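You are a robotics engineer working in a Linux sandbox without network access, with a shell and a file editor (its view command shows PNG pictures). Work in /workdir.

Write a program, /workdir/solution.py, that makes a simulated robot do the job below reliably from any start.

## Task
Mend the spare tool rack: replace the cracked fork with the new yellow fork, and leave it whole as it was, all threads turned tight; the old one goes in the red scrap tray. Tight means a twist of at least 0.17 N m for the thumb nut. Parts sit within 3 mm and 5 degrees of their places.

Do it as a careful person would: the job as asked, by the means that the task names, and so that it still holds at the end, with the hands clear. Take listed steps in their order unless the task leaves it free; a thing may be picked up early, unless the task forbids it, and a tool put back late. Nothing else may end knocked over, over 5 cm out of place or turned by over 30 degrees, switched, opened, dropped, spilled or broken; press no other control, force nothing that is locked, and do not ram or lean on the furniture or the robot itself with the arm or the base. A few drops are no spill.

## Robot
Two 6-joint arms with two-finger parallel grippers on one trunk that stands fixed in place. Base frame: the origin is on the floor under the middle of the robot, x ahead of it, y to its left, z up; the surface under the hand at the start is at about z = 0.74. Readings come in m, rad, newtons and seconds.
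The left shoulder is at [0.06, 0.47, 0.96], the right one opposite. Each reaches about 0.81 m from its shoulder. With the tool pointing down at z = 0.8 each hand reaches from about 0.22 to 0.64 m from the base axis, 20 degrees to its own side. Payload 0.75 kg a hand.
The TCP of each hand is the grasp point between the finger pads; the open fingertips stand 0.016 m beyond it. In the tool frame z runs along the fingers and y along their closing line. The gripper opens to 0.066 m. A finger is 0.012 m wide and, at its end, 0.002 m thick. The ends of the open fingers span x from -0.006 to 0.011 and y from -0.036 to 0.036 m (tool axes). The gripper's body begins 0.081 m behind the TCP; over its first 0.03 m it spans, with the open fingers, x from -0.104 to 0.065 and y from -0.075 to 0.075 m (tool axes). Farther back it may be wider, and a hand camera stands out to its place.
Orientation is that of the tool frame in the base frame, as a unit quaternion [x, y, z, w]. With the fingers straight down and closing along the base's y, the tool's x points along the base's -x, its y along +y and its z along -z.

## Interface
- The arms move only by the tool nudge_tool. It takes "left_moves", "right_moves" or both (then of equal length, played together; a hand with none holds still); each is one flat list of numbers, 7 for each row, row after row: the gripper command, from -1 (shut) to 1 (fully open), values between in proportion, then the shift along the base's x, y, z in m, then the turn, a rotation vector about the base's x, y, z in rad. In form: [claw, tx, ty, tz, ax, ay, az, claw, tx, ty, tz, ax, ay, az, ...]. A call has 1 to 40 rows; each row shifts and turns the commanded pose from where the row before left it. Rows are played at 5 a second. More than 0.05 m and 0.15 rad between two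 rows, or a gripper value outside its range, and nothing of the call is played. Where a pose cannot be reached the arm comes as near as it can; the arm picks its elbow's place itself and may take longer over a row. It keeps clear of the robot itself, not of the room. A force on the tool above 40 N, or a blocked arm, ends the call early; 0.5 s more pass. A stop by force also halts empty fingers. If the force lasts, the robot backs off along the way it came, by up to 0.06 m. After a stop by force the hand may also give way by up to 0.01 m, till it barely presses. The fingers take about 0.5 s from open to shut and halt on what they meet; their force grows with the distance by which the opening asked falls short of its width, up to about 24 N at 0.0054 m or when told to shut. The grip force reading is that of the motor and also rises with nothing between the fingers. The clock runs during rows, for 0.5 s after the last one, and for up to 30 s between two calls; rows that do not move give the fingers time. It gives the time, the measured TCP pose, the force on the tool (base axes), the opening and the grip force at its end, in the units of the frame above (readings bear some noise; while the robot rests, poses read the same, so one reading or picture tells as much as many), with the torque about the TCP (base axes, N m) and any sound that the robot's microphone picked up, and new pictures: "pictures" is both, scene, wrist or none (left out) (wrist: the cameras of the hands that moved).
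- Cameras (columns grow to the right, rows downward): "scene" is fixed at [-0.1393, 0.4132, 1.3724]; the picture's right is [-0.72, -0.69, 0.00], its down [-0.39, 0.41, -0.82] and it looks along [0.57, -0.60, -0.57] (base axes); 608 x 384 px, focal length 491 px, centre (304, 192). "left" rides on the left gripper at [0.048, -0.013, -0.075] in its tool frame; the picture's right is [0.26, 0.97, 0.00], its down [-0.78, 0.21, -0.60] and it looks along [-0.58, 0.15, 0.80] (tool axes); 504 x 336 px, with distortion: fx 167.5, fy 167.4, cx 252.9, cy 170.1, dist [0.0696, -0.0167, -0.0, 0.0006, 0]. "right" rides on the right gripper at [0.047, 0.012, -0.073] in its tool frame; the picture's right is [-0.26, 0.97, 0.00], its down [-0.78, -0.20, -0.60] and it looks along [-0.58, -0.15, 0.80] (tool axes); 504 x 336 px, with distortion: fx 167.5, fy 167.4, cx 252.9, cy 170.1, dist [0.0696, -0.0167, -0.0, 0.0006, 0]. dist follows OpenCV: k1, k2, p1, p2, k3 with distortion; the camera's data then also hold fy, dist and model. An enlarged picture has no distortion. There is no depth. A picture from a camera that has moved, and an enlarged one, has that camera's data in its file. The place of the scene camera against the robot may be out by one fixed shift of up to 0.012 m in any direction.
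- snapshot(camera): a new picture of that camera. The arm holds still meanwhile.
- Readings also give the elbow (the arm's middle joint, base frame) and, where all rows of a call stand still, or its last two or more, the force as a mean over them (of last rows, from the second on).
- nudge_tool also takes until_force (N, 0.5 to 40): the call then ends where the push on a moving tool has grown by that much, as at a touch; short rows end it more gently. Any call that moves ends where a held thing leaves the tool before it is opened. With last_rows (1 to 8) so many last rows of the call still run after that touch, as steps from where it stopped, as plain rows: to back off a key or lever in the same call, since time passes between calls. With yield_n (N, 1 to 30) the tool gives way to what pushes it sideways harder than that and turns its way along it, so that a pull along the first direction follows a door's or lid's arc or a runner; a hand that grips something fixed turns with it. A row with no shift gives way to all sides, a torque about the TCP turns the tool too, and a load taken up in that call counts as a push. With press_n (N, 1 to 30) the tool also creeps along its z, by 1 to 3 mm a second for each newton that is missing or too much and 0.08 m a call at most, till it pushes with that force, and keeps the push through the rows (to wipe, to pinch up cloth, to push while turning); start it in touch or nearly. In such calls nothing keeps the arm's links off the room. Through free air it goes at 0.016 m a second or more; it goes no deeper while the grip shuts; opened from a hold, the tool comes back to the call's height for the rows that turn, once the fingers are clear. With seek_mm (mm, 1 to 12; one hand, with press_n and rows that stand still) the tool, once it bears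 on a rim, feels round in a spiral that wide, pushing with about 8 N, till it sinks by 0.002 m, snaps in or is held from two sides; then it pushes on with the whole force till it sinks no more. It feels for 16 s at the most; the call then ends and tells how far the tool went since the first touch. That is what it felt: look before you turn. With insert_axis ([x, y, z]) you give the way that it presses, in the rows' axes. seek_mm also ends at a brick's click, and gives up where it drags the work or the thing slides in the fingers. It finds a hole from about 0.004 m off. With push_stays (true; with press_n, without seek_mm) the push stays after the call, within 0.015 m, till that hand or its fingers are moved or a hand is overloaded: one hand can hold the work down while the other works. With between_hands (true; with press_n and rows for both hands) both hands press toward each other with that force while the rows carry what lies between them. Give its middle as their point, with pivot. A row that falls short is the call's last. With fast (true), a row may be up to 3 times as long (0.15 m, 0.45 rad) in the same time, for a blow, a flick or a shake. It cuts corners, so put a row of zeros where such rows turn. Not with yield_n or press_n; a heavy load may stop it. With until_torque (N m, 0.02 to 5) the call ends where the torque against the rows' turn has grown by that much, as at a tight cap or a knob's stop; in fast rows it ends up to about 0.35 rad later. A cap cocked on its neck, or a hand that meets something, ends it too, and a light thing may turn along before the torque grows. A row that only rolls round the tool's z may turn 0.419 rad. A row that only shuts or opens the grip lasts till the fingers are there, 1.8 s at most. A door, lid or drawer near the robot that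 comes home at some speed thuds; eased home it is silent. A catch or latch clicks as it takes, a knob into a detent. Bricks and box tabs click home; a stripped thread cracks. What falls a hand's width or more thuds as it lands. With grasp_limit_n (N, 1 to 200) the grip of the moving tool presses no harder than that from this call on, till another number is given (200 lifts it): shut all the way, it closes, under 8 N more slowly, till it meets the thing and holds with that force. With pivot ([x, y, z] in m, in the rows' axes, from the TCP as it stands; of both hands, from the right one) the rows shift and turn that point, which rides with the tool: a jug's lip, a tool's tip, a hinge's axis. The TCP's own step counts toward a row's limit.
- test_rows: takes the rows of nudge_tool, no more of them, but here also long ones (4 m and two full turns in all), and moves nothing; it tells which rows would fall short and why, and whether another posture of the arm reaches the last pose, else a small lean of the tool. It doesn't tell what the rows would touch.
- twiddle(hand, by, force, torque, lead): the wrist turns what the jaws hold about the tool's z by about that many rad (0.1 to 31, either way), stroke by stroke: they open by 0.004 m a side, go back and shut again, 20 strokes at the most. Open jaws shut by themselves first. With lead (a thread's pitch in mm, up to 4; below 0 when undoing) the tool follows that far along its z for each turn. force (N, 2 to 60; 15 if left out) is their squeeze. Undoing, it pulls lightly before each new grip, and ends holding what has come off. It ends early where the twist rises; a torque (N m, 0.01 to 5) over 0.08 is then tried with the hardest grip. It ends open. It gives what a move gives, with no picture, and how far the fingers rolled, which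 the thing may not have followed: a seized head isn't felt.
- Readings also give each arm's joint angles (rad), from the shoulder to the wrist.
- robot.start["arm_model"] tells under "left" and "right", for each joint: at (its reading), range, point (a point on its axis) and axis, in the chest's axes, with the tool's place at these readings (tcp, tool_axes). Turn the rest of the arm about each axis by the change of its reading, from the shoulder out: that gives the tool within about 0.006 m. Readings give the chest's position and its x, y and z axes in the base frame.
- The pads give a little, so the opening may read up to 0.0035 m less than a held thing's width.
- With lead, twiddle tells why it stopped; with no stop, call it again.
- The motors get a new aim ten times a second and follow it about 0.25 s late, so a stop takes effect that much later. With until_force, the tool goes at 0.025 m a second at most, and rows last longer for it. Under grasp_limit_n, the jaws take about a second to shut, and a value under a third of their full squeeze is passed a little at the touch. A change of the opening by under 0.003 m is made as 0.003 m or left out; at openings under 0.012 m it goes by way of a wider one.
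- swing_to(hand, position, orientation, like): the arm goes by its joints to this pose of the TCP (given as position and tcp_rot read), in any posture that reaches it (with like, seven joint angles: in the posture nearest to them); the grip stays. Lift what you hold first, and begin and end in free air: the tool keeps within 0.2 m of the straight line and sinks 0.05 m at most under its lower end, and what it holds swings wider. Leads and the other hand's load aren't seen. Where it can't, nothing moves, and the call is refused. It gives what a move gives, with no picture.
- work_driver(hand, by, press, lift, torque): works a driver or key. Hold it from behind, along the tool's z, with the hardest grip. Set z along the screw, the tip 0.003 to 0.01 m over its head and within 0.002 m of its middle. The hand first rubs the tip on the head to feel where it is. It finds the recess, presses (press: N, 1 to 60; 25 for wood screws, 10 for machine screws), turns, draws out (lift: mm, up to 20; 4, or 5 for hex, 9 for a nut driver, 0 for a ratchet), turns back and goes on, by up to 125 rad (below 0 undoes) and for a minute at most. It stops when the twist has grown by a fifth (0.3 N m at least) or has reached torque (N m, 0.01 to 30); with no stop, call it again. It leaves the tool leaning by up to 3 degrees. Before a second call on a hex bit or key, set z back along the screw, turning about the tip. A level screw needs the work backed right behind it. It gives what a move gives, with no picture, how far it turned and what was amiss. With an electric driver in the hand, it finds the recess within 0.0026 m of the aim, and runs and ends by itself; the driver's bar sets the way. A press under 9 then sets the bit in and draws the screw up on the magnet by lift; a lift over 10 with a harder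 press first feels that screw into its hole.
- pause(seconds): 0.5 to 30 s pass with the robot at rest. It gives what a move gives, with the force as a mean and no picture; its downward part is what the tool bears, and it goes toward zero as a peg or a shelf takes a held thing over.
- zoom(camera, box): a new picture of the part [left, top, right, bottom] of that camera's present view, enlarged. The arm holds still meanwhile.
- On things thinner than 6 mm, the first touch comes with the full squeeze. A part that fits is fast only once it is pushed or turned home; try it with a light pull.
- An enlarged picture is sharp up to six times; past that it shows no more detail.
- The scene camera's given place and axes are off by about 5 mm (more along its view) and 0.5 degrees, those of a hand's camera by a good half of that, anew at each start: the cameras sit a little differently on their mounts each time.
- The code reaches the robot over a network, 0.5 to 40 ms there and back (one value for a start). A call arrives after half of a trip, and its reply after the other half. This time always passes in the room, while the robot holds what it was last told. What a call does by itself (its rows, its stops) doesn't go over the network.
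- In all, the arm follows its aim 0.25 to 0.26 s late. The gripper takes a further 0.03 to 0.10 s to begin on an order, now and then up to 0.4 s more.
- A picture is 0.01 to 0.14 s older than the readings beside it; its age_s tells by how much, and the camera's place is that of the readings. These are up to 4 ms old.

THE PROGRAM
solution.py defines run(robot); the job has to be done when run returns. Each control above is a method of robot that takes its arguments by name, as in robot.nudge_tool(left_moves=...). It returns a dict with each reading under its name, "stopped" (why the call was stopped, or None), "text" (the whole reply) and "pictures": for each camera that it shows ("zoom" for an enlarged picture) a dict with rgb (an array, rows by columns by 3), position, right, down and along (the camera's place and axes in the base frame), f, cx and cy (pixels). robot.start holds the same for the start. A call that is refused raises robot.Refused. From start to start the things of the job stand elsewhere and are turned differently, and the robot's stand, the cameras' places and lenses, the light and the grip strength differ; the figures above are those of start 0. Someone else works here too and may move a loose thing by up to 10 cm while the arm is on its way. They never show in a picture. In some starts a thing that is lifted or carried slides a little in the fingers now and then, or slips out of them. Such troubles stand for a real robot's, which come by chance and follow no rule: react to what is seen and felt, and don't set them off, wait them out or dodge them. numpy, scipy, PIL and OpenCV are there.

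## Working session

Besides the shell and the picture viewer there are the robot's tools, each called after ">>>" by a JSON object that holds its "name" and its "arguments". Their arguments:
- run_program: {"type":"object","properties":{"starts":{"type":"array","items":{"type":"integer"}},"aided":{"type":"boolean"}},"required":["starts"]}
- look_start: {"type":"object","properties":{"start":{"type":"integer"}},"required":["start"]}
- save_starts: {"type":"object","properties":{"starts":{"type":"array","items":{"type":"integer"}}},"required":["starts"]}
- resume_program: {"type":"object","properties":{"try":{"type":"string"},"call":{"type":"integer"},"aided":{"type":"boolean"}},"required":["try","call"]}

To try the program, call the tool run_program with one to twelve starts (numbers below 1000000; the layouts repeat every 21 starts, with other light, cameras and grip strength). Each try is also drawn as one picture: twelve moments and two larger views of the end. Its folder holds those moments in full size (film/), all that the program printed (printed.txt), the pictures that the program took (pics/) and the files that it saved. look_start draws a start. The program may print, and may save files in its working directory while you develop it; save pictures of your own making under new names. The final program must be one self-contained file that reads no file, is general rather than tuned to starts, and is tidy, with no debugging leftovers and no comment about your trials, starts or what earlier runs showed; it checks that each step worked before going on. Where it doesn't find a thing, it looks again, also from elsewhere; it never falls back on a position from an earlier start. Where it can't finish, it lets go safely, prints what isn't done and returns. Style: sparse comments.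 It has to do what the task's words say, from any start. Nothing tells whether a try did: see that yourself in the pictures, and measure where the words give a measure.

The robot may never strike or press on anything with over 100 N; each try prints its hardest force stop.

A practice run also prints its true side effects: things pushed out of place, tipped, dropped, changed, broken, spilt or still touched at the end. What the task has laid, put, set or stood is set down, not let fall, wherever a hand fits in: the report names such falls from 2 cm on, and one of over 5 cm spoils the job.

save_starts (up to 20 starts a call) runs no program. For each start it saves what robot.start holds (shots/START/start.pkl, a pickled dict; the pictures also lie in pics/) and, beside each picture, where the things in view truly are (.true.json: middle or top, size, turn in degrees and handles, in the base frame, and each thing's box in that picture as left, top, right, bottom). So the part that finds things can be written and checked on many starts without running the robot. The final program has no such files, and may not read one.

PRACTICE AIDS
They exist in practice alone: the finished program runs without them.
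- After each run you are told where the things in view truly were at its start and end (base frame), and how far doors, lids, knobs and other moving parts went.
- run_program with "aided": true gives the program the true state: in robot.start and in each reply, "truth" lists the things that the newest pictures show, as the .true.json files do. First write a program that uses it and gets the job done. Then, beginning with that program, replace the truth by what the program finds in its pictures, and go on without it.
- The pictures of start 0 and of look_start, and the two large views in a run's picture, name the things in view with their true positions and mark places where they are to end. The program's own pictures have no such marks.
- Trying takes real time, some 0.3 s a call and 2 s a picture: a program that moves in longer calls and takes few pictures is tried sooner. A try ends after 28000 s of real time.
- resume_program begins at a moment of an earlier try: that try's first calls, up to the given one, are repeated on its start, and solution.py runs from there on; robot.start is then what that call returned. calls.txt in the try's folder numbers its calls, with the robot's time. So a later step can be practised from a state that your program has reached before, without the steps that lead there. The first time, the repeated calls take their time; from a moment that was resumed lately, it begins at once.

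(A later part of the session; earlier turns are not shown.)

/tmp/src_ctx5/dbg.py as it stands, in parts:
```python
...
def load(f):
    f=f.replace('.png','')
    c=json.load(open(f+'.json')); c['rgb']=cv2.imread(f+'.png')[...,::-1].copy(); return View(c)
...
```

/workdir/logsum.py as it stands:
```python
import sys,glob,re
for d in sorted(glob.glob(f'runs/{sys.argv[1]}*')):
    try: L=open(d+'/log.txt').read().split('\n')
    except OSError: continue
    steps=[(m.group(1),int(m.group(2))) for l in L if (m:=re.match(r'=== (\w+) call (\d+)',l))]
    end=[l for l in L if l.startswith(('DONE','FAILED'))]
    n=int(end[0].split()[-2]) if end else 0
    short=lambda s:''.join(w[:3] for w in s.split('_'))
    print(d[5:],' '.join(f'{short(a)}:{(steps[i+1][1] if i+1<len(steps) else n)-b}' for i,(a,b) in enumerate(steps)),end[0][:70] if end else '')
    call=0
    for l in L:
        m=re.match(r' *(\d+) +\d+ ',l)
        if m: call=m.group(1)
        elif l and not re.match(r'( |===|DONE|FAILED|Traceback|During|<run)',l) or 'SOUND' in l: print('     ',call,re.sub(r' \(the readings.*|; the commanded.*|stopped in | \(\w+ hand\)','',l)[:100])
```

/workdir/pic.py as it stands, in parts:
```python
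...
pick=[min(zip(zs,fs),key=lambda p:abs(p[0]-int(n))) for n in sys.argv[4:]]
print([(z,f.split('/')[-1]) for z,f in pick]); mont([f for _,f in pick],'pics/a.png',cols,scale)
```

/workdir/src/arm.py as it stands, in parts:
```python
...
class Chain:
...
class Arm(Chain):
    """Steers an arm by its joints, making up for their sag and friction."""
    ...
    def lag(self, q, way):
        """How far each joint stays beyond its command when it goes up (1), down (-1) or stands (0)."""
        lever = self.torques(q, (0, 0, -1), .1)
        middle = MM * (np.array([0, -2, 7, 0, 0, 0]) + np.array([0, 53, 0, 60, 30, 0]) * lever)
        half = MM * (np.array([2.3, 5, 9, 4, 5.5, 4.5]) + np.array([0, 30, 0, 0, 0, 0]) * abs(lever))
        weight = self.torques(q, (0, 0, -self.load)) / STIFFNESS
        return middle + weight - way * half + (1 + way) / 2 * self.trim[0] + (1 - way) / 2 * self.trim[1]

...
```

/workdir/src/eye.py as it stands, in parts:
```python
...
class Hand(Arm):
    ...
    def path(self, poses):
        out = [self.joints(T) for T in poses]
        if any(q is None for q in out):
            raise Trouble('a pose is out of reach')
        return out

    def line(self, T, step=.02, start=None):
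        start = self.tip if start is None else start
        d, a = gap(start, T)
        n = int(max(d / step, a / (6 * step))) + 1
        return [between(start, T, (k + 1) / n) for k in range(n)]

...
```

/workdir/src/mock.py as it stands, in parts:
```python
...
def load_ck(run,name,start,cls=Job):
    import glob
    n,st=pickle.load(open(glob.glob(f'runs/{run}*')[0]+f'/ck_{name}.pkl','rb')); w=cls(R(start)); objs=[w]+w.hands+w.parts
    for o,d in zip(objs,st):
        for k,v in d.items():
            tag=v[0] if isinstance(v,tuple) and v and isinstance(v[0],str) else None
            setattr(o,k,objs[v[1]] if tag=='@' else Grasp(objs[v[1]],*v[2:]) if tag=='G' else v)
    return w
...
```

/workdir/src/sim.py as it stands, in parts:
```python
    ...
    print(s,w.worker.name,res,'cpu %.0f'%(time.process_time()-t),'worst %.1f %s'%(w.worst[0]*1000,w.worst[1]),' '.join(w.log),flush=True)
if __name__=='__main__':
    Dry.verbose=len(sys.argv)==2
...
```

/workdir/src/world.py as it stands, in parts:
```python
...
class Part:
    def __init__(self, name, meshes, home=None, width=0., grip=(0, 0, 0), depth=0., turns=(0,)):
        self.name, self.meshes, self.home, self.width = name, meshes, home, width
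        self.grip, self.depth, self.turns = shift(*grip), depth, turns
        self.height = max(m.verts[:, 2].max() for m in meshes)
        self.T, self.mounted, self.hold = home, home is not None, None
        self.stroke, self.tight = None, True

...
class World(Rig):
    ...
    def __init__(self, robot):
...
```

>>> {"name": "run_program", "arguments": {"starts": [102,105,106,108,109,111], "aided": true}}

```text
start 102: the program ran to its end; ended at 446 s after 277 calls; force stops 0; side effects: none; picture: runs/034_start102/film.png
truly, at the start (base frame, m): yellow fork middle [0.497, 0.112, 0.849], turned 90.0 degrees; clamp strip middle [0.515, 0.112, 0.858], turned -90.0 degrees; spare tool holder middle [0.458, 0.112, 0.849], turned -90.0 degrees; yellow fork middle [0.393, 0.063, 0.744], turned -41.0 degrees; clamp strip middle [0.515, 0.003, 0.858], turned -90.0 degrees; spare tool holder middle [0.458, 0.003, 0.849], turned -90.0 degrees; yellow fork middle [0.497, -0.105, 0.849], turned 90.0 degrees; clamp strip middle [0.515, -0.105, 0.858], turned -90.0 degrees; spare tool holder middle [0.458, -0.105, 0.849], turned -90.0 degrees; thumb nut middle [0.515, 0.134, 0.869], turned -90.0 degrees; thumb nut middle [0.515, 0.09, 0.869], turned -90.0 degrees; thumb nut middle [0.515, 0.025, 0.869], turned -90.0 degrees; thumb nut middle [0.515, -0.019, 0.869], turned -90.0 degrees; thumb nut middle [0.515, -0.083, 0.869], turned -90.0 degrees; thumb nut middle [0.515, -0.127, 0.869], turned -90.0 degrees; cracked fork middle [0.497, 0.003, 0.849], turned 90.0 degrees
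truly, at the end (base frame, m): yellow fork middle [0.497, 0.112, 0.849], turned 90.0 degrees; clamp strip middle [0.515, 0.112, 0.858], turned -90.0 degrees; spare tool holder middle [0.458, 0.112, 0.849], turned -90.0 degrees; yellow fork middle [0.422, -0.015, 0.744], turned -19.0 degrees; clamp strip middle [0.515, 0.003, 0.858], turned -90.0 degrees; spare tool holder middle [0.458, 0.003, 0.849], turned -90.0 degrees; yellow fork middle [0.497, -0.105, 0.849], turned 90.0 degrees; clamp strip middle [0.515, -0.105, 0.858], turned -90.0 degrees; spare tool holder middle [0.458, -0.105, 0.849], turned -90.0 degrees; thumb nut middle [0.515, 0.134, 0.869], turned -90.0 degrees; thumb nut middle [0.515, 0.09, 0.869], turned -90.0 degrees; thumb nut middle [0.515, 0.025, 0.869], turned -90.0 degrees; thumb nut middle [0.515, -0.019, 0.869], turned -90.0 degrees; thumb nut middle [0.515, -0.083, 0.869], turned -90.0 degrees; thumb nut middle [0.515, -0.127, 0.869], turned -90.0 degrees; cracked fork middle [0.497, 0.003, 0.849], turned 90.0 degrees
FAILED Trouble('the new fork lies out of reach') ['the cracked fork is not in the scrap tray', 'the new fork is not on the rack'] 277 445.9 | cpu 32

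start 105: the program ran to its end; ended at 3003 s after 1610 calls; force stops 2, the hardest at 40 N; side effects: none; picture: runs/034_start105/film.png
truly, at the start (base frame, m): yellow fork middle [0.447, 0.111, 0.849], turned 90.0 degrees; clamp strip middle [0.465, 0.111, 0.858], turned -90.0 degrees; spare tool holder middle [0.408, 0.111, 0.849], turned -90.0 degrees; yellow fork middle [0.34, 0.101, 0.744], turned 54.0 degrees; clamp strip middle [0.465, 0.003, 0.858], turned -90.0 degrees; spare tool holder middle [0.408, 0.003, 0.849], turned -90.0 degrees; yellow fork middle [0.447, -0.106, 0.849], turned 90.0 degrees; clamp strip middle [0.465, -0.106, 0.858], turned -90.0 degrees; spare tool holder middle [0.408, -0.106, 0.849], turned -90.0 degrees; thumb nut middle [0.465, 0.134, 0.869], turned -90.0 degrees; thumb nut middle [0.465, 0.09, 0.869], turned -90.0 degrees; thumb nut middle [0.465, 0.025, 0.869], turned -90.0 degrees; thumb nut middle [0.465, -0.019, 0.869], turned -90.0 degrees; thumb nut middle [0.465, -0.083, 0.869], turned -90.0 degrees; thumb nut middle [0.465, -0.127, 0.869], turned -90.0 degrees; cracked fork middle [0.447, 0.003, 0.849], turned 90.0 degrees
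truly, at the end (base frame, m): yellow fork middle [0.447, 0.111, 0.849], turned 90.0 degrees; clamp strip middle [0.465, 0.111, 0.858], turned -90.0 degrees; spare tool holder middle [0.408, 0.111, 0.849], turned -90.0 degrees; yellow fork middle [0.448, 0.003, 0.849], turned 90.0 degrees; clamp strip middle [0.465, 0.003, 0.858], turned -90.0 degrees; spare tool holder middle [0.409, 0.003, 0.849], turned -90.0 degrees; yellow fork middle [0.447, -0.106, 0.849], turned 90.0 degrees; clamp strip middle [0.465, -0.106, 0.858], turned -90.0 degrees; spare tool holder middle [0.408, -0.106, 0.849], turned -90.0 degrees; thumb nut middle [0.465, 0.134, 0.869], turned -90.0 degrees; thumb nut middle [0.465, 0.09, 0.869], turned -90.0 degrees; thumb nut middle [0.465, 0.025, 0.869], turned 39.0 degrees; thumb nut middle [0.465, -0.019, 0.869], turned -9.0 degrees; thumb nut middle [0.465, -0.083, 0.869], turned -90.0 degrees; thumb nut middle [0.465, -0.127, 0.869], turned -90.0 degrees; cracked fork middle [0.385, -0.275, 0.748], turned 90.0 degrees
DONE [] 1610 3002.7 | cpu 96

start 106: the program ran to its end; ended at 2451 s after 1285 calls; force stops 0; side effects: none; picture: runs/034_start106/film.png
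truly, at the start (base frame, m): yellow fork middle [0.447, 0.212, 0.849], turned 90.0 degrees; clamp strip middle [0.465, 0.212, 0.858], turned -90.0 degrees; spare tool holder middle [0.408, 0.212, 0.849], turned -90.0 degrees; yellow fork middle [0.368, 0.323, 0.744], turned -36.0 degrees; clamp strip middle [0.465, 0.103, 0.858], turned -90.0 degrees; spare tool holder middle [0.408, 0.103, 0.849], turned -90.0 degrees; yellow fork middle [0.447, -0.005, 0.849], turned 90.0 degrees; clamp strip middle [0.465, -0.005, 0.858], turned -90.0 degrees; spare tool holder middle [0.408, -0.005, 0.849], turned -90.0 degrees; thumb nut middle [0.465, 0.234, 0.869], turned -90.0 degrees; thumb nut middle [0.465, 0.19, 0.869], turned -90.0 degrees; thumb nut middle [0.465, 0.125, 0.869], turned -90.0 degrees; thumb nut middle [0.465, 0.081, 0.869], turned -90.0 degrees; thumb nut middle [0.465, 0.017, 0.869], turned -90.0 degrees; thumb nut middle [0.465, -0.027, 0.869], turned -90.0 degrees; cracked fork middle [0.447, 0.103, 0.849], turned 90.0 degrees
truly, at the end (base frame, m): yellow fork middle [0.447, 0.212, 0.849], turned 90.0 degrees; clamp strip middle [0.465, 0.212, 0.858], turned -90.0 degrees; spare tool holder middle [0.408, 0.212, 0.849], turned -90.0 degrees; yellow fork middle [0.448, 0.102, 0.849], turned 90.0 degrees; clamp strip middle [0.466, 0.102, 0.858], turned -90.0 degrees; spare tool holder middle [0.407, 0.103, 0.849], turned -90.0 degrees; yellow fork middle [0.447, -0.005, 0.849], turned 90.0 degrees; clamp strip middle [0.465, -0.005, 0.858], turned -90.0 degrees; spare tool holder middle [0.408, -0.005, 0.849], turned -90.0 degrees; thumb nut middle [0.465, 0.234, 0.869], turned -90.0 degrees; thumb nut middle [0.465, 0.19, 0.869], turned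 -90.0 degrees; thumb nut middle [0.465, 0.125, 0.869], turned -112.0 degrees; thumb nut middle [0.465, 0.081, 0.869], turned 29.0 degrees; thumb nut middle [0.465, 0.017, 0.869], turned -90.0 degrees; thumb nut middle [0.465, -0.027, 0.869], turned -90.0 degrees; cracked fork middle [0.386, -0.174, 0.748], turned 92.0 degrees
DONE [] 1285 2451.0 | cpu 91

start 108: the program ran to its end; ended at 1322 s after 572 calls; force stops 0; side effects: none; picture: runs/034_start108/film.png
truly, at the start (base frame, m): yellow fork middle [0.447, 0.111, 0.849], turned 90.0 degrees; clamp strip middle [0.465, 0.111, 0.858], turned -90.0 degrees; spare tool holder middle [0.408, 0.111, 0.849], turned -90.0 degrees; yellow fork middle [0.297, 0.082, 0.744], turned 93.0 degrees; clamp strip middle [0.465, 0.003, 0.858], turned -90.0 degrees; spare tool holder middle [0.408, 0.003, 0.849], turned -90.0 degrees; yellow fork middle [0.447, -0.106, 0.849], turned 90.0 degrees; clamp strip middle [0.465, -0.106, 0.858], turned -90.0 degrees; spare tool holder middle [0.408, -0.106, 0.849], turned -90.0 degrees; thumb nut middle [0.465, 0.134, 0.869], turned -90.0 degrees; thumb nut middle [0.465, 0.09, 0.869], turned -90.0 degrees; thumb nut middle [0.465, 0.025, 0.869], turned -90.0 degrees; thumb nut middle [0.465, -0.019, 0.869], turned -90.0 degrees; thumb nut middle [0.465, -0.083, 0.869], turned -90.0 degrees; thumb nut middle [0.465, -0.127, 0.869], turned -90.0 degrees; cracked fork middle [0.447, 0.003, 0.849], turned 90.0 degrees
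truly, at the end (base frame, m): yellow fork middle [0.447, 0.111, 0.849], turned 90.0 degrees; clamp strip middle [0.465, 0.111, 0.858], turned -90.0 degrees; spare tool holder middle [0.408, 0.111, 0.849], turned -90.0 degrees; yellow fork middle [0.297, 0.082, 0.744], turned 93.0 degrees; clamp strip middle [0.321, -0.112, 0.744], turned -130.0 degrees; spare tool holder middle [0.331, 0.246, 0.763], turned 179.0 degrees; yellow fork middle [0.447, -0.106, 0.849], turned 90.0 degrees; clamp strip middle [0.465, -0.106, 0.858], turned -90.0 degrees; spare tool holder middle [0.408, -0.106, 0.849], turned -90.0 degrees; thumb nut middle [0.465, 0.134, 0.869], turned -90.0 degrees; thumb nut middle [0.465, 0.09, 0.869], turned -90.0 degrees; thumb nut middle [0.286, -0.073, 0.747], turned -157.0 degrees; thumb nut middle [0.265, -0.113, 0.747], turned 21.0 degrees; thumb nut middle [0.465, -0.083, 0.869], turned -90.0 degrees; thumb nut middle [0.465, -0.127, 0.869], turned -90.0 degrees; cracked fork middle [0.323, -0.164, 0.749], turned 91.0 degrees
FAILED Gone('the scrap tray is not to be seen') ['the cracked fork is not in the scrap tray', 'the new fork is not on the rack', 'the clamp strip is not in its place', 'the thumb nuts are not both tig | cpu 60

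start 109: the program ran to its end; ended at 2531 s after 1339 calls; force stops 7, the hardest at 40 N; side effects: none; picture: runs/034_start109/film.png
truly, at the start (base frame, m): yellow fork middle [0.447, 0.111, 0.849], turned 90.0 degrees; clamp strip middle [0.465, 0.111, 0.858], turned -90.0 degrees; spare tool holder middle [0.408, 0.111, 0.849], turned -90.0 degrees; yellow fork middle [0.35, 0.268, 0.744], turned 84.0 degrees; clamp strip middle [0.465, 0.003, 0.858], turned -90.0 degrees; spare tool holder middle [0.408, 0.003, 0.849], turned -90.0 degrees; yellow fork middle [0.447, -0.106, 0.849], turned 90.0 degrees; clamp strip middle [0.465, -0.106, 0.858], turned -90.0 degrees; spare tool holder middle [0.408, -0.106, 0.849], turned -90.0 degrees; thumb nut middle [0.465, 0.134, 0.869], turned -90.0 degrees; thumb nut middle [0.465, 0.09, 0.869], turned -90.0 degrees; thumb nut middle [0.465, 0.025, 0.869], turned -90.0 degrees; thumb nut middle [0.465, -0.019, 0.869], turned -90.0 degrees; thumb nut middle [0.465, -0.083, 0.869], turned -90.0 degrees; thumb nut middle [0.465, -0.127, 0.869], turned -90.0 degrees; cracked fork middle [0.447, 0.003, 0.849], turned 90.0 degrees
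truly, at the end (base frame, m): yellow fork middle [0.447, 0.111, 0.849], turned 90.0 degrees; clamp strip middle [0.465, 0.111, 0.858], turned -90.0 degrees; spare tool holder middle [0.408, 0.111, 0.849], turned -90.0 degrees; yellow fork middle [0.448, 0.004, 0.849], turned 90.0 degrees; clamp strip middle [0.465, 0.002, 0.858], turned -90.0 degrees; spare tool holder middle [0.409, 0.004, 0.849], turned -90.0 degrees; yellow fork middle [0.447, -0.106, 0.849], turned 90.0 degrees; clamp strip middle [0.465, -0.106, 0.858], turned -90.0 degrees; spare tool holder middle [0.408, -0.106, 0.849], turned -90.0 degrees; thumb nut middle [0.465, 0.134, 0.869], turned -90.0 degrees; thumb nut middle [0.465, 0.09, 0.869], turned -90.0 degrees; thumb nut middle [0.465, 0.025, 0.869], turned 176.0 degrees; thumb nut middle [0.465, -0.019, 0.869], turned 20.0 degrees; thumb nut middle [0.465, -0.083, 0.869], turned -90.0 degrees; thumb nut middle [0.465, -0.127, 0.869], turned -90.0 degrees; cracked fork middle [0.356, -0.276, 0.748], turned -90.0 degrees
DONE [] 1339 2530.8 | cpu 89

start 111: the program ran to its end; ended at 2347 s after 1170 calls; force stops 0; side effects: none; picture: runs/034_start111/film.png
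truly, at the start (base frame, m): yellow fork middle [0.447, 0.011, 0.849], turned 90.0 degrees; clamp strip middle [0.465, 0.011, 0.858], turned -90.0 degrees; spare tool holder middle [0.408, 0.011, 0.849], turned -90.0 degrees; yellow fork middle [0.317, 0.129, 0.744], turned -26.0 degrees; clamp strip middle [0.465, -0.097, 0.858], turned -90.0 degrees; spare tool holder middle [0.408, -0.097, 0.849], turned -90.0 degrees; yellow fork middle [0.447, -0.206, 0.849], turned 90.0 degrees; clamp strip middle [0.465, -0.206, 0.858], turned -90.0 degrees; spare tool holder middle [0.408, -0.206, 0.849], turned -90.0 degrees; thumb nut middle [0.465, 0.034, 0.869], turned -90.0 degrees; thumb nut middle [0.465, -0.01, 0.869], turned -90.0 degrees; thumb nut middle [0.465, -0.075, 0.869], turned -90.0 degrees; thumb nut middle [0.465, -0.119, 0.869], turned -90.0 degrees; thumb nut middle [0.465, -0.183, 0.869], turned -90.0 degrees; thumb nut middle [0.465, -0.227, 0.869], turned -90.0 degrees; cracked fork middle [0.447, -0.097, 0.849], turned 90.0 degrees
truly, at the end (base frame, m): yellow fork middle [0.447, 0.011, 0.849], turned 90.0 degrees; clamp strip middle [0.465, 0.011, 0.858], turned -90.0 degrees; spare tool holder middle [0.408, 0.011, 0.849], turned -90.0 degrees; yellow fork middle [0.448, -0.096, 0.849], turned 90.0 degrees; clamp strip middle [0.466, -0.096, 0.858], turned -90.0 degrees; spare tool holder middle [0.407, -0.096, 0.849], turned -90.0 degrees; yellow fork middle [0.447, -0.206, 0.849], turned 90.0 degrees; clamp strip middle [0.465, -0.206, 0.858], turned -90.0 degrees; spare tool holder middle [0.408, -0.206, 0.849], turned -90.0 degrees; thumb nut middle [0.465, 0.034, 0.869], turned -90.0 degrees; thumb nut middle [0.465, -0.01, 0.869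], turned -90.0 degrees; thumb nut middle [0.465, -0.075, 0.869], turned 57.0 degrees; thumb nut middle [0.465, -0.119, 0.869], turned 172.0 degrees; thumb nut middle [0.465, -0.183, 0.869], turned -90.0 degrees; thumb nut middle [0.465, -0.227, 0.869], turned -90.0 degrees; cracked fork middle [0.39, -0.374, 0.748], turned 91.0 degrees
DONE [] 1170 2346.8 | cpu 131
```

```bash
cd /workdir && python3 logsum.py 034; grep -v "    look" runs/034_start108/log.txt | awk '/=== dismount_cracked/,/Traceback/' | cut -c1-200 | head -40
```

```text
034_start102 stanew:237 FAILED Trouble('the new fork lies out of reach') ['the cracked fork is
      132 the fingers do not get hold of the new fork
      260 the fingers do not get hold of the new fork
034_start105 stanew:43 pulhol:17 offhol:2 hanovelef:18 holasi:3 disthu:119 disthu:140 discla:48 discra:54 mounew:429 moucla:58 tigthu:260 tigthu:240 brihol:25 hanhol:24 seahol:78 dis:2 DONE [] 1610 3002.7
      841 the new fork does not go onto the studs
      1552 right hand: row 4: the force on the tool passed its limit at 40 N
      1554 right hand: row 5: the arm was blocked (hand on something outside)
      1556 right hand: row 5: the arm was blocked (hand on something outside)
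      1581 right hand: row 4: the force on the tool passed its limit at 40 N
034_start106 stanew:0 pulhol:13 offhol:2 hanoverig:21 holasi:3 disthu:90 disthu:100 discla:46 discra:39 mounew:64 moucla:103 tigthu:240 tigthu:345 brihol:20 hanhol:28 seahol:48 dis:80 DONE [] 1285 2451.0
      960 left hand: row 4: the held thing left the tool
034_start108 stanew:0 pulhol:13 offhol:2 hanovelef:22 holasi:3 disthu:141 disthu:132 discla:47 discra:125 parcra:37 FAILED Gone('the scrap tray is not to be seen') ['the cracked fork is 
      450 the scrap tray is not where it should be
034_start109 stanew:79 pulhol:13 offhol:2 hanovelef:22 holasi:3 disthu:161 disthu:120 discla:40 discra:68 mounew:59 moucla:60 tigthu:242 tigthu:248 brihol:28 hanhol:29 seahol:110 dis:2 DONE [] 1339 2530.8
      1250 right hand: row 4: the arm was blocked (hand on something outside)
      1252 right hand: row 4: the force on the tool passed its limit at 40 N
      1254 right hand: row 4: the force on the tool passed its limit at 40 N
      1256 right hand: row 5: the arm was blocked (hand on something outside)
      1258 right hand: row 5: the arm was blocked (hand on something outside)
      1281 right hand: row 3: the force on the tool passed its limit at 40 N
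      1284 right hand: row 3: the force on the tool passed its limit at 40 N
      1286 right hand: row 5: the arm was blocked (hand on something outside)
      1288 right hand: row 5: the force on the tool passed its limit at 40 N
      1308 right hand: row 4: the force on the tool passed its limit at 40 N
      1310 right hand: row 5: the force on the tool passed its limit at 40 N
034_start111 stanew:40 pulhol:16 offhol:2 hanovelef:19 holasi:2 disthu:72 disthu:74 discla:47 discra:64 mounew:70 moucla:52 tigthu:293 tigthu:198 brihol:25 hanhol:31 seahol:50 dis:56 DONE [] 1170 2346.8
      370 the scrap tray is not where it should be
=== dismount_cracked call 410 t 933
430   964 down      [-0.7 -0.7 -0.4] [ 0.  -0.1 -0.1] w66.0 | [-18.    0.    4.5] [0. 0. 0.] | ['[-18.   0.   4.] yaw 0 tilt 0']
433   967 lift      [ 0.6  1.3 17.1] [ 0.3 -0.1  0.4] w63.1
434   969 lift      [ 0.   1.8 39. ] [ 0.6 -0.4 -0.3] w63.1
    measure 435 cracked fork 0.94 [-0.1  0.  -1. ] [ 0.   0.6 -0.2]
435   969 held      [ 0.1  2.  38.7] [ 0.8 -0.3 -0.3] w63.1 | [-18.    1.5  42.2] [ 0.8  0.3 -0.5] | ['[-18.   1.  44.] yaw -1 tilt 1']
    measure 441 scrap tray 1.00 [ 0.  -1.1  0.7] [-0.  -0.   0.1]
    measure 443 cracked fork 0.84 [-0.1 -0.1  0.5] [-0.  -0.4  0. ]
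450  1010 set True  [ 6.3  3.7 19.4] [ 0.7 -0.9  0.5] w63.1
the scrap tray is not where it should be
    measure 456 cracked fork 0.96 [-0.5  0.2  0.1] [-1.2 -0.4 -0.2]
464  1055 set True  [-0.3  0.8  8. ] [ 0.6 -0.1 -0.1] w63.1
468  1063 spot 0.37 0.72 [0. 0. 0.] [0. 0. 0.] w63.1
    spot 468 new fork False
471  1069 spot 0.67 0.74 [0. 0. 0.] [0. 0. 0.] w63.1
    spot 471 new fork [-151.9   81.9 -105. ] [0.  0.  3.7]
    spot 473 clamp strip False
476  1082 spot 0.69 0.62 [0. 0. 0.] [0. 0. 0.] w63.1
    spot 476 clamp strip [-257.7  -57.9 -105. ] [0.  0.  0.2]
    spot 478 thumb nut False
481  1090 spot 0.32 0.64 [0. 0. 0.] [0. 0. 0.] w63.1
    spot 481 thumb nut False
483  1098 spot 0.73 1.00 [0. 0. 0.] [0. 0. 0.] w63.1
    spot 483 thumb nut [-180.3  -77.1 -105. ] [0. 0. 0.]
    spot 486 thumb nut False
    spot 489 thumb nut False
    spot 491 thumb nut False
    spot 493 thumb nut False
497  1133 spot 0.50 0.86 [0. 0. 0.] [0. 0. 0.] w63.1
    spot 497 thumb nut [-201.7 -117.3 -105. ] [0. 0. 0.]
    spot 500 scrap tray False
    spot 502 scrap tray False
505  1157 spot 0.31 0.57 [0. 0. 0.] [0. 0. 0.] w63.1
    spot 505 scrap tray False
    spot 508 scrap tray False
    spot 510 scrap tray False
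513  1183 spot 0.72 0.50 [0. 0. 0.] [0. 0. 0.] w63.1
513  1183 spot 0.51 0.01 [0. 0. 0.] [0. 0. 0.] w63.1
513  1183 spot 0.51 0.12 [0. 0. 0.] [0. 0. 0.] w63.1
    spot 513 scrap tray False
```

```bash
cd /workdir && grep -v "    look" runs/034_start102/log.txt | cut -c1-220 | head -60
```

```text
 34    83 spot 0.72 0.44 [0. 0. 0.] [0. 0. 0.] w65.9
 34    83 spot 0.60 0.78 [0. 0. 0.] [0. 0. 0.] w65.9
    spot 34 scrap tray [ -97.4 -286.2 -105. ] [ 0.   0.  -0.1]
 37    90 spot 0.50 0.86 [0. 0. 0.] [0. 0. 0.] w65.9
    spot 37 scrap tray [ -95.4 -280.2 -105. ] [  0.    0.  178.5]
 40    98 spot 0.86 0.67 [0. 0. 0.] [0. 0. 0.] w65.9
    spot 40 new fork [-136.9   45.1 -105. ] [  -0.    -0.  -130.7]
=== stage_new call 40 t 98
    measure 45 new fork 0.90 [-3.9 -1.2 -1.2] [-0.2 -0.2  0.1]
    measure 48 new fork 0.89 [-0.  -0.1 -0. ] [-0. -0.  0.]
    measure 55 new fork 0.92 [-0.   0.1 -0.1] [-0.  -0.   0.1]
 64   143 down      [ 0.2 -1.3  3.5] [-0.2  0.1 -0.2] w25.7 | [-123.5   62.6 -101.9] [  -0.4    0.2 -130.5] | ['[-122.   60. -101.] yaw -131 tilt 0']
    measure 69 new fork 0.91 [-0.   0.   0.1] [-0.   0.  -0.1]
    measure 72 new fork 0.92 [ 0.2 -0.1 -0.1] [-0.  -0.   0.1]
 75   157 down      [1.3 0.  3.7] [ 0.1 -0.3  0.1] w25.4 | [-123.7   62.5 -101.9] [  -0.4    0.2 -130.5] | ['[-122.   60. -101.] yaw -131 tilt 0']
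    measure 80 new fork 0.90 [-0.   0.2  0.2] [ 0.   0.  -0.1]
    measure 83 new fork 0.93 [ 0.2 -0.2 -0.3] [-0.  -0.   0.1]
 92   180 down      [0.1 1.  3.8] [ 0.3 -0.1 -0.2] w25.4 | [-123.8   62.4 -102. ] [  -0.4    0.2 -130.5] | ['[-122.   60. -101.] yaw -131 tilt 0']
    measure 97 new fork 0.90 [-0.1  0.1  0.2] [ 0.   0.  -0.1]
    measure 100 new fork 0.91 [ 0.1 -0.1 -0. ] [-0. -0.  0.]
105   196 down      [ 0.2 -0.7  3.6] [-0.2 -0.2 -0.1] w25.4 | [-123.8   62.4 -101.8] [  -0.4    0.2 -130.5] | ['[-122.   60. -101.] yaw -131 tilt 0']
    measure 110 new fork 0.90 [-0.   0.1  0. ] [-0.  -0.  -0.1]
    measure 116 new fork 0.93 [-0.2  0.  -0.1] [-0.  -0.   0.2]
119   214 down      [ 0.2 -1.6  3.5] [ 0.1 -0.2 -0.2] w25.7 | [-123.6   62.6 -101.8] [  -0.4    0.3 -130.4] | ['[-122.   60. -101.] yaw -131 tilt 0']
    measure 124 new fork 0.90 [ 0. -0.  0.] [-0.  -0.  -0.1]
    measure 127 new fork 0.91 [-0.  0. -0.] [-0.  -0.   0.1]
132   230 down      [0.4 0.2 3.5] [-0.  -0.   0.2] w25.4 | [-123.5   62.6 -101.8] [  -0.4    0.3 -130.5] | ['[-122.   60. -101.] yaw -131 tilt 0']
the fingers do not get hold of the new fork
    measure 149 new fork 0.02 [-0.  0.  0.] [ 0.  0. -0.]
150   264 spot 0.34 0.97 [0. 0. 0.] [0. 0. 0.] w25.0
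    spot 150 new fork [-125.5    6.8 -105. ] [  -0.    -0.  -129.4]
    measure 153 new fork 0.87 [ 0.3  0.5 -0.7] [-0.1 -0.   0.5]
    measure 156 new fork 0.91 [-0.1  0.2 -0.7] [-0.1 -0.   0.2]
    measure 163 new fork 0.91 [-0.3 -0.1 -0.3] [-0.  -0.   0.1]
170   292 down      [-0.4 -0.2  2.3] [-0.1  0.1 -0.1] w25.4 | [-113.6   20.6 -102.1] [  -0.2    0.1 -128.6] | ['[-112.   18. -101.] yaw -129 tilt 0']
    measure 179 new fork 0.08 [0.  0.1 0. ] [ 0.  0. -0.]
180   301 spot 0.37 0.97 [0. 0. 0.] [0. 0. 0.] w25.0
    spot 180 new fork [-100.7  -31.7 -105. ] [  -0.    -0.  -108.8]
    measure 183 new fork 0.80 [ 3.2  1.8 -1.7] [0.1 0.1 0.5]
    measure 186 new fork 0.90 [-0.8  1.7 -1.1] [-0.1  0.   1.1]
    measure 190 new fork 0.92 [ 0.  0. -0.] [0. 0. 0.]
197   330 down      [ 1.4 -1.8  7.4] [-0.7 -0.3  0.7] w25.0 | [ -92.7  -18.  -103.3] [   0.1    0.  -107.2] | ['[ -93.  -17. -101.] yaw -109 tilt 0']
    measure 202 new fork 0.88 [-0.   0.1  0.1] [ 0.   0.  -0.1]
    measure 206 new fork 0.92 [ 0.1 -0.1 -0. ] [0.  0.  0.1]
211   347 down      [ 2.  -2.   7.1] [-1.  -0.4  0.8] w25.0 | [ -92.8  -18.  -103.2] [   0.2    0.  -107.1] | ['[ -93.  -17. -101.] yaw -109 tilt 0']
    measure 216 new fork 0.89 [ 0.1  0.2 -0. ] [-0.   0.  -0.1]
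    measure 219 new fork 0.92 [-0.1 -0.   0. ] [ 0.  0. -0.]
222   361 down      [ 1.2 -2.   7.5] [-0.6 -0.3  0.3] w25.0 | [ -92.6  -18.  -103.2] [   0.2    0.  -107.2] | ['[ -93.  -18. -101.] yaw -109 tilt 0']
    measure 227 new fork 0.82 [0.2 0.1 0.1] [-0.  0. -0.]
    measure 230 new fork 0.91 [-0.3 -0.  -0.1] [0.  0.  0.1]
233   374 down      [ 2.  -1.9  7.5] [-0.9 -0.3  1.1] w25.0 | [ -92.4  -17.9 -103.2] [   0.2    0.  -107.2] | ['[ -93.  -18. -101.] yaw -109 tilt 0']
    measure 238 new fork 0.86 [0.3 0.4 0.1] [-0.   0.  -0.2]
    measure 240 new fork 0.93 [-0.  -0.2 -0. ] [0. 0. 0.]
249   395 down      [ 1.6 -3.4  7.7] [-1.  -0.2  0.4] w25.0 | [ -92.3  -18.2 -103.2] [   0.2   -0.  -107.3] | ['[ -93.  -18. -101.] yaw -109 tilt 0']
    measure 254 new fork 0.81 [0.2 0.2 0.1] [-0.   0.  -0.1]
    measure 257 new fork 0.91 [-0.3  0.  -0.1] [ 0.  0. -0.]
260   409 down      [ 1.  -2.2  7.3] [-0.5 -0.2  0.3] w25.0 | [ -92.1  -18.2 -103.2] [   0.3   -0.  -107.5] | ['[ -93.  -18. -101.] yaw -109 tilt 0']
the fingers do not get hold of the new fork
Traceback (most recent call last):
  File "solution.py", line 1988, in main
```

```bash
cd /workdir && cat > servo.py <<'EOF'
import sys,glob,pickle; sys.path.insert(0,'src')
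from job import *
def recs(run):
    f=open(glob.glob(f'runs/{run}*')[0]+'/servo.pkl','rb'); out=[]
    while True:
        try: out.append(pickle.load(f))
        except EOFError: return out
def arm(name):
    a=Arm.__new__(Arm); Chain.__init__(a,name); a.trim=np.zeros((2,6)); a.load=0; return a
if __name__=='__main__':
    W,H=1500,130; rows=[]
    for spec in sys.argv[1:]:
        run,name=spec.split(':'); R=[r for r in recs(run) if r['name']==name]; a=arm(name); N=R[-1]['n']
        im=np.full((H*6,W,3),255,np.uint8)
        for j in range(6):
            Y=lambda v:int(j*H+H/2-v*1000*1.3)
            for v in (-.04,-.02,0,.02,.04): cv2.line(im,(0,Y(v)),(W,Y(v)),(200,200,200) if v else (120,120,120),1)
            cv2.line(im,(0,j*H),(W,j*H),(0,0,0),2)
            for r in R:
                x=int(r['n']/N*(W-1))
                if r.get('swing'): cv2.line(im,(x,j*H),(x,j*H+H),(0,200,0),1); continue
                a.load=r['load']; res=r['q']-r['cmd']-a.lag(r['q'],0); half=(a.lag(r['q'],-1)-a.lag(r['q'],1))/2
                cv2.circle(im,(x,Y(res[j])),1,(255,0,0),-1)
                for s in (-1,1): im[np.clip(Y(s*half[j]),0,H*6-1),x]=(0,0,0)
                im[np.clip(Y(r['trim'][0][j]),0,H*6-1),x]=(0,0,255); im[np.clip(Y(r['trim'][1][j]),0,H*6-1),x]=(255,0,255)
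        for n in range(0,N,100): cv2.putText(im,str(n),(int(n/N*W),12),0,.4,(0,0,0))
        rows.append(im)
    cv2.imwrite('pics/a.png',np.vstack(rows))
EOF
python3 servo.py 034_start105:right 034_start108:right
```

```text
(no output)
```

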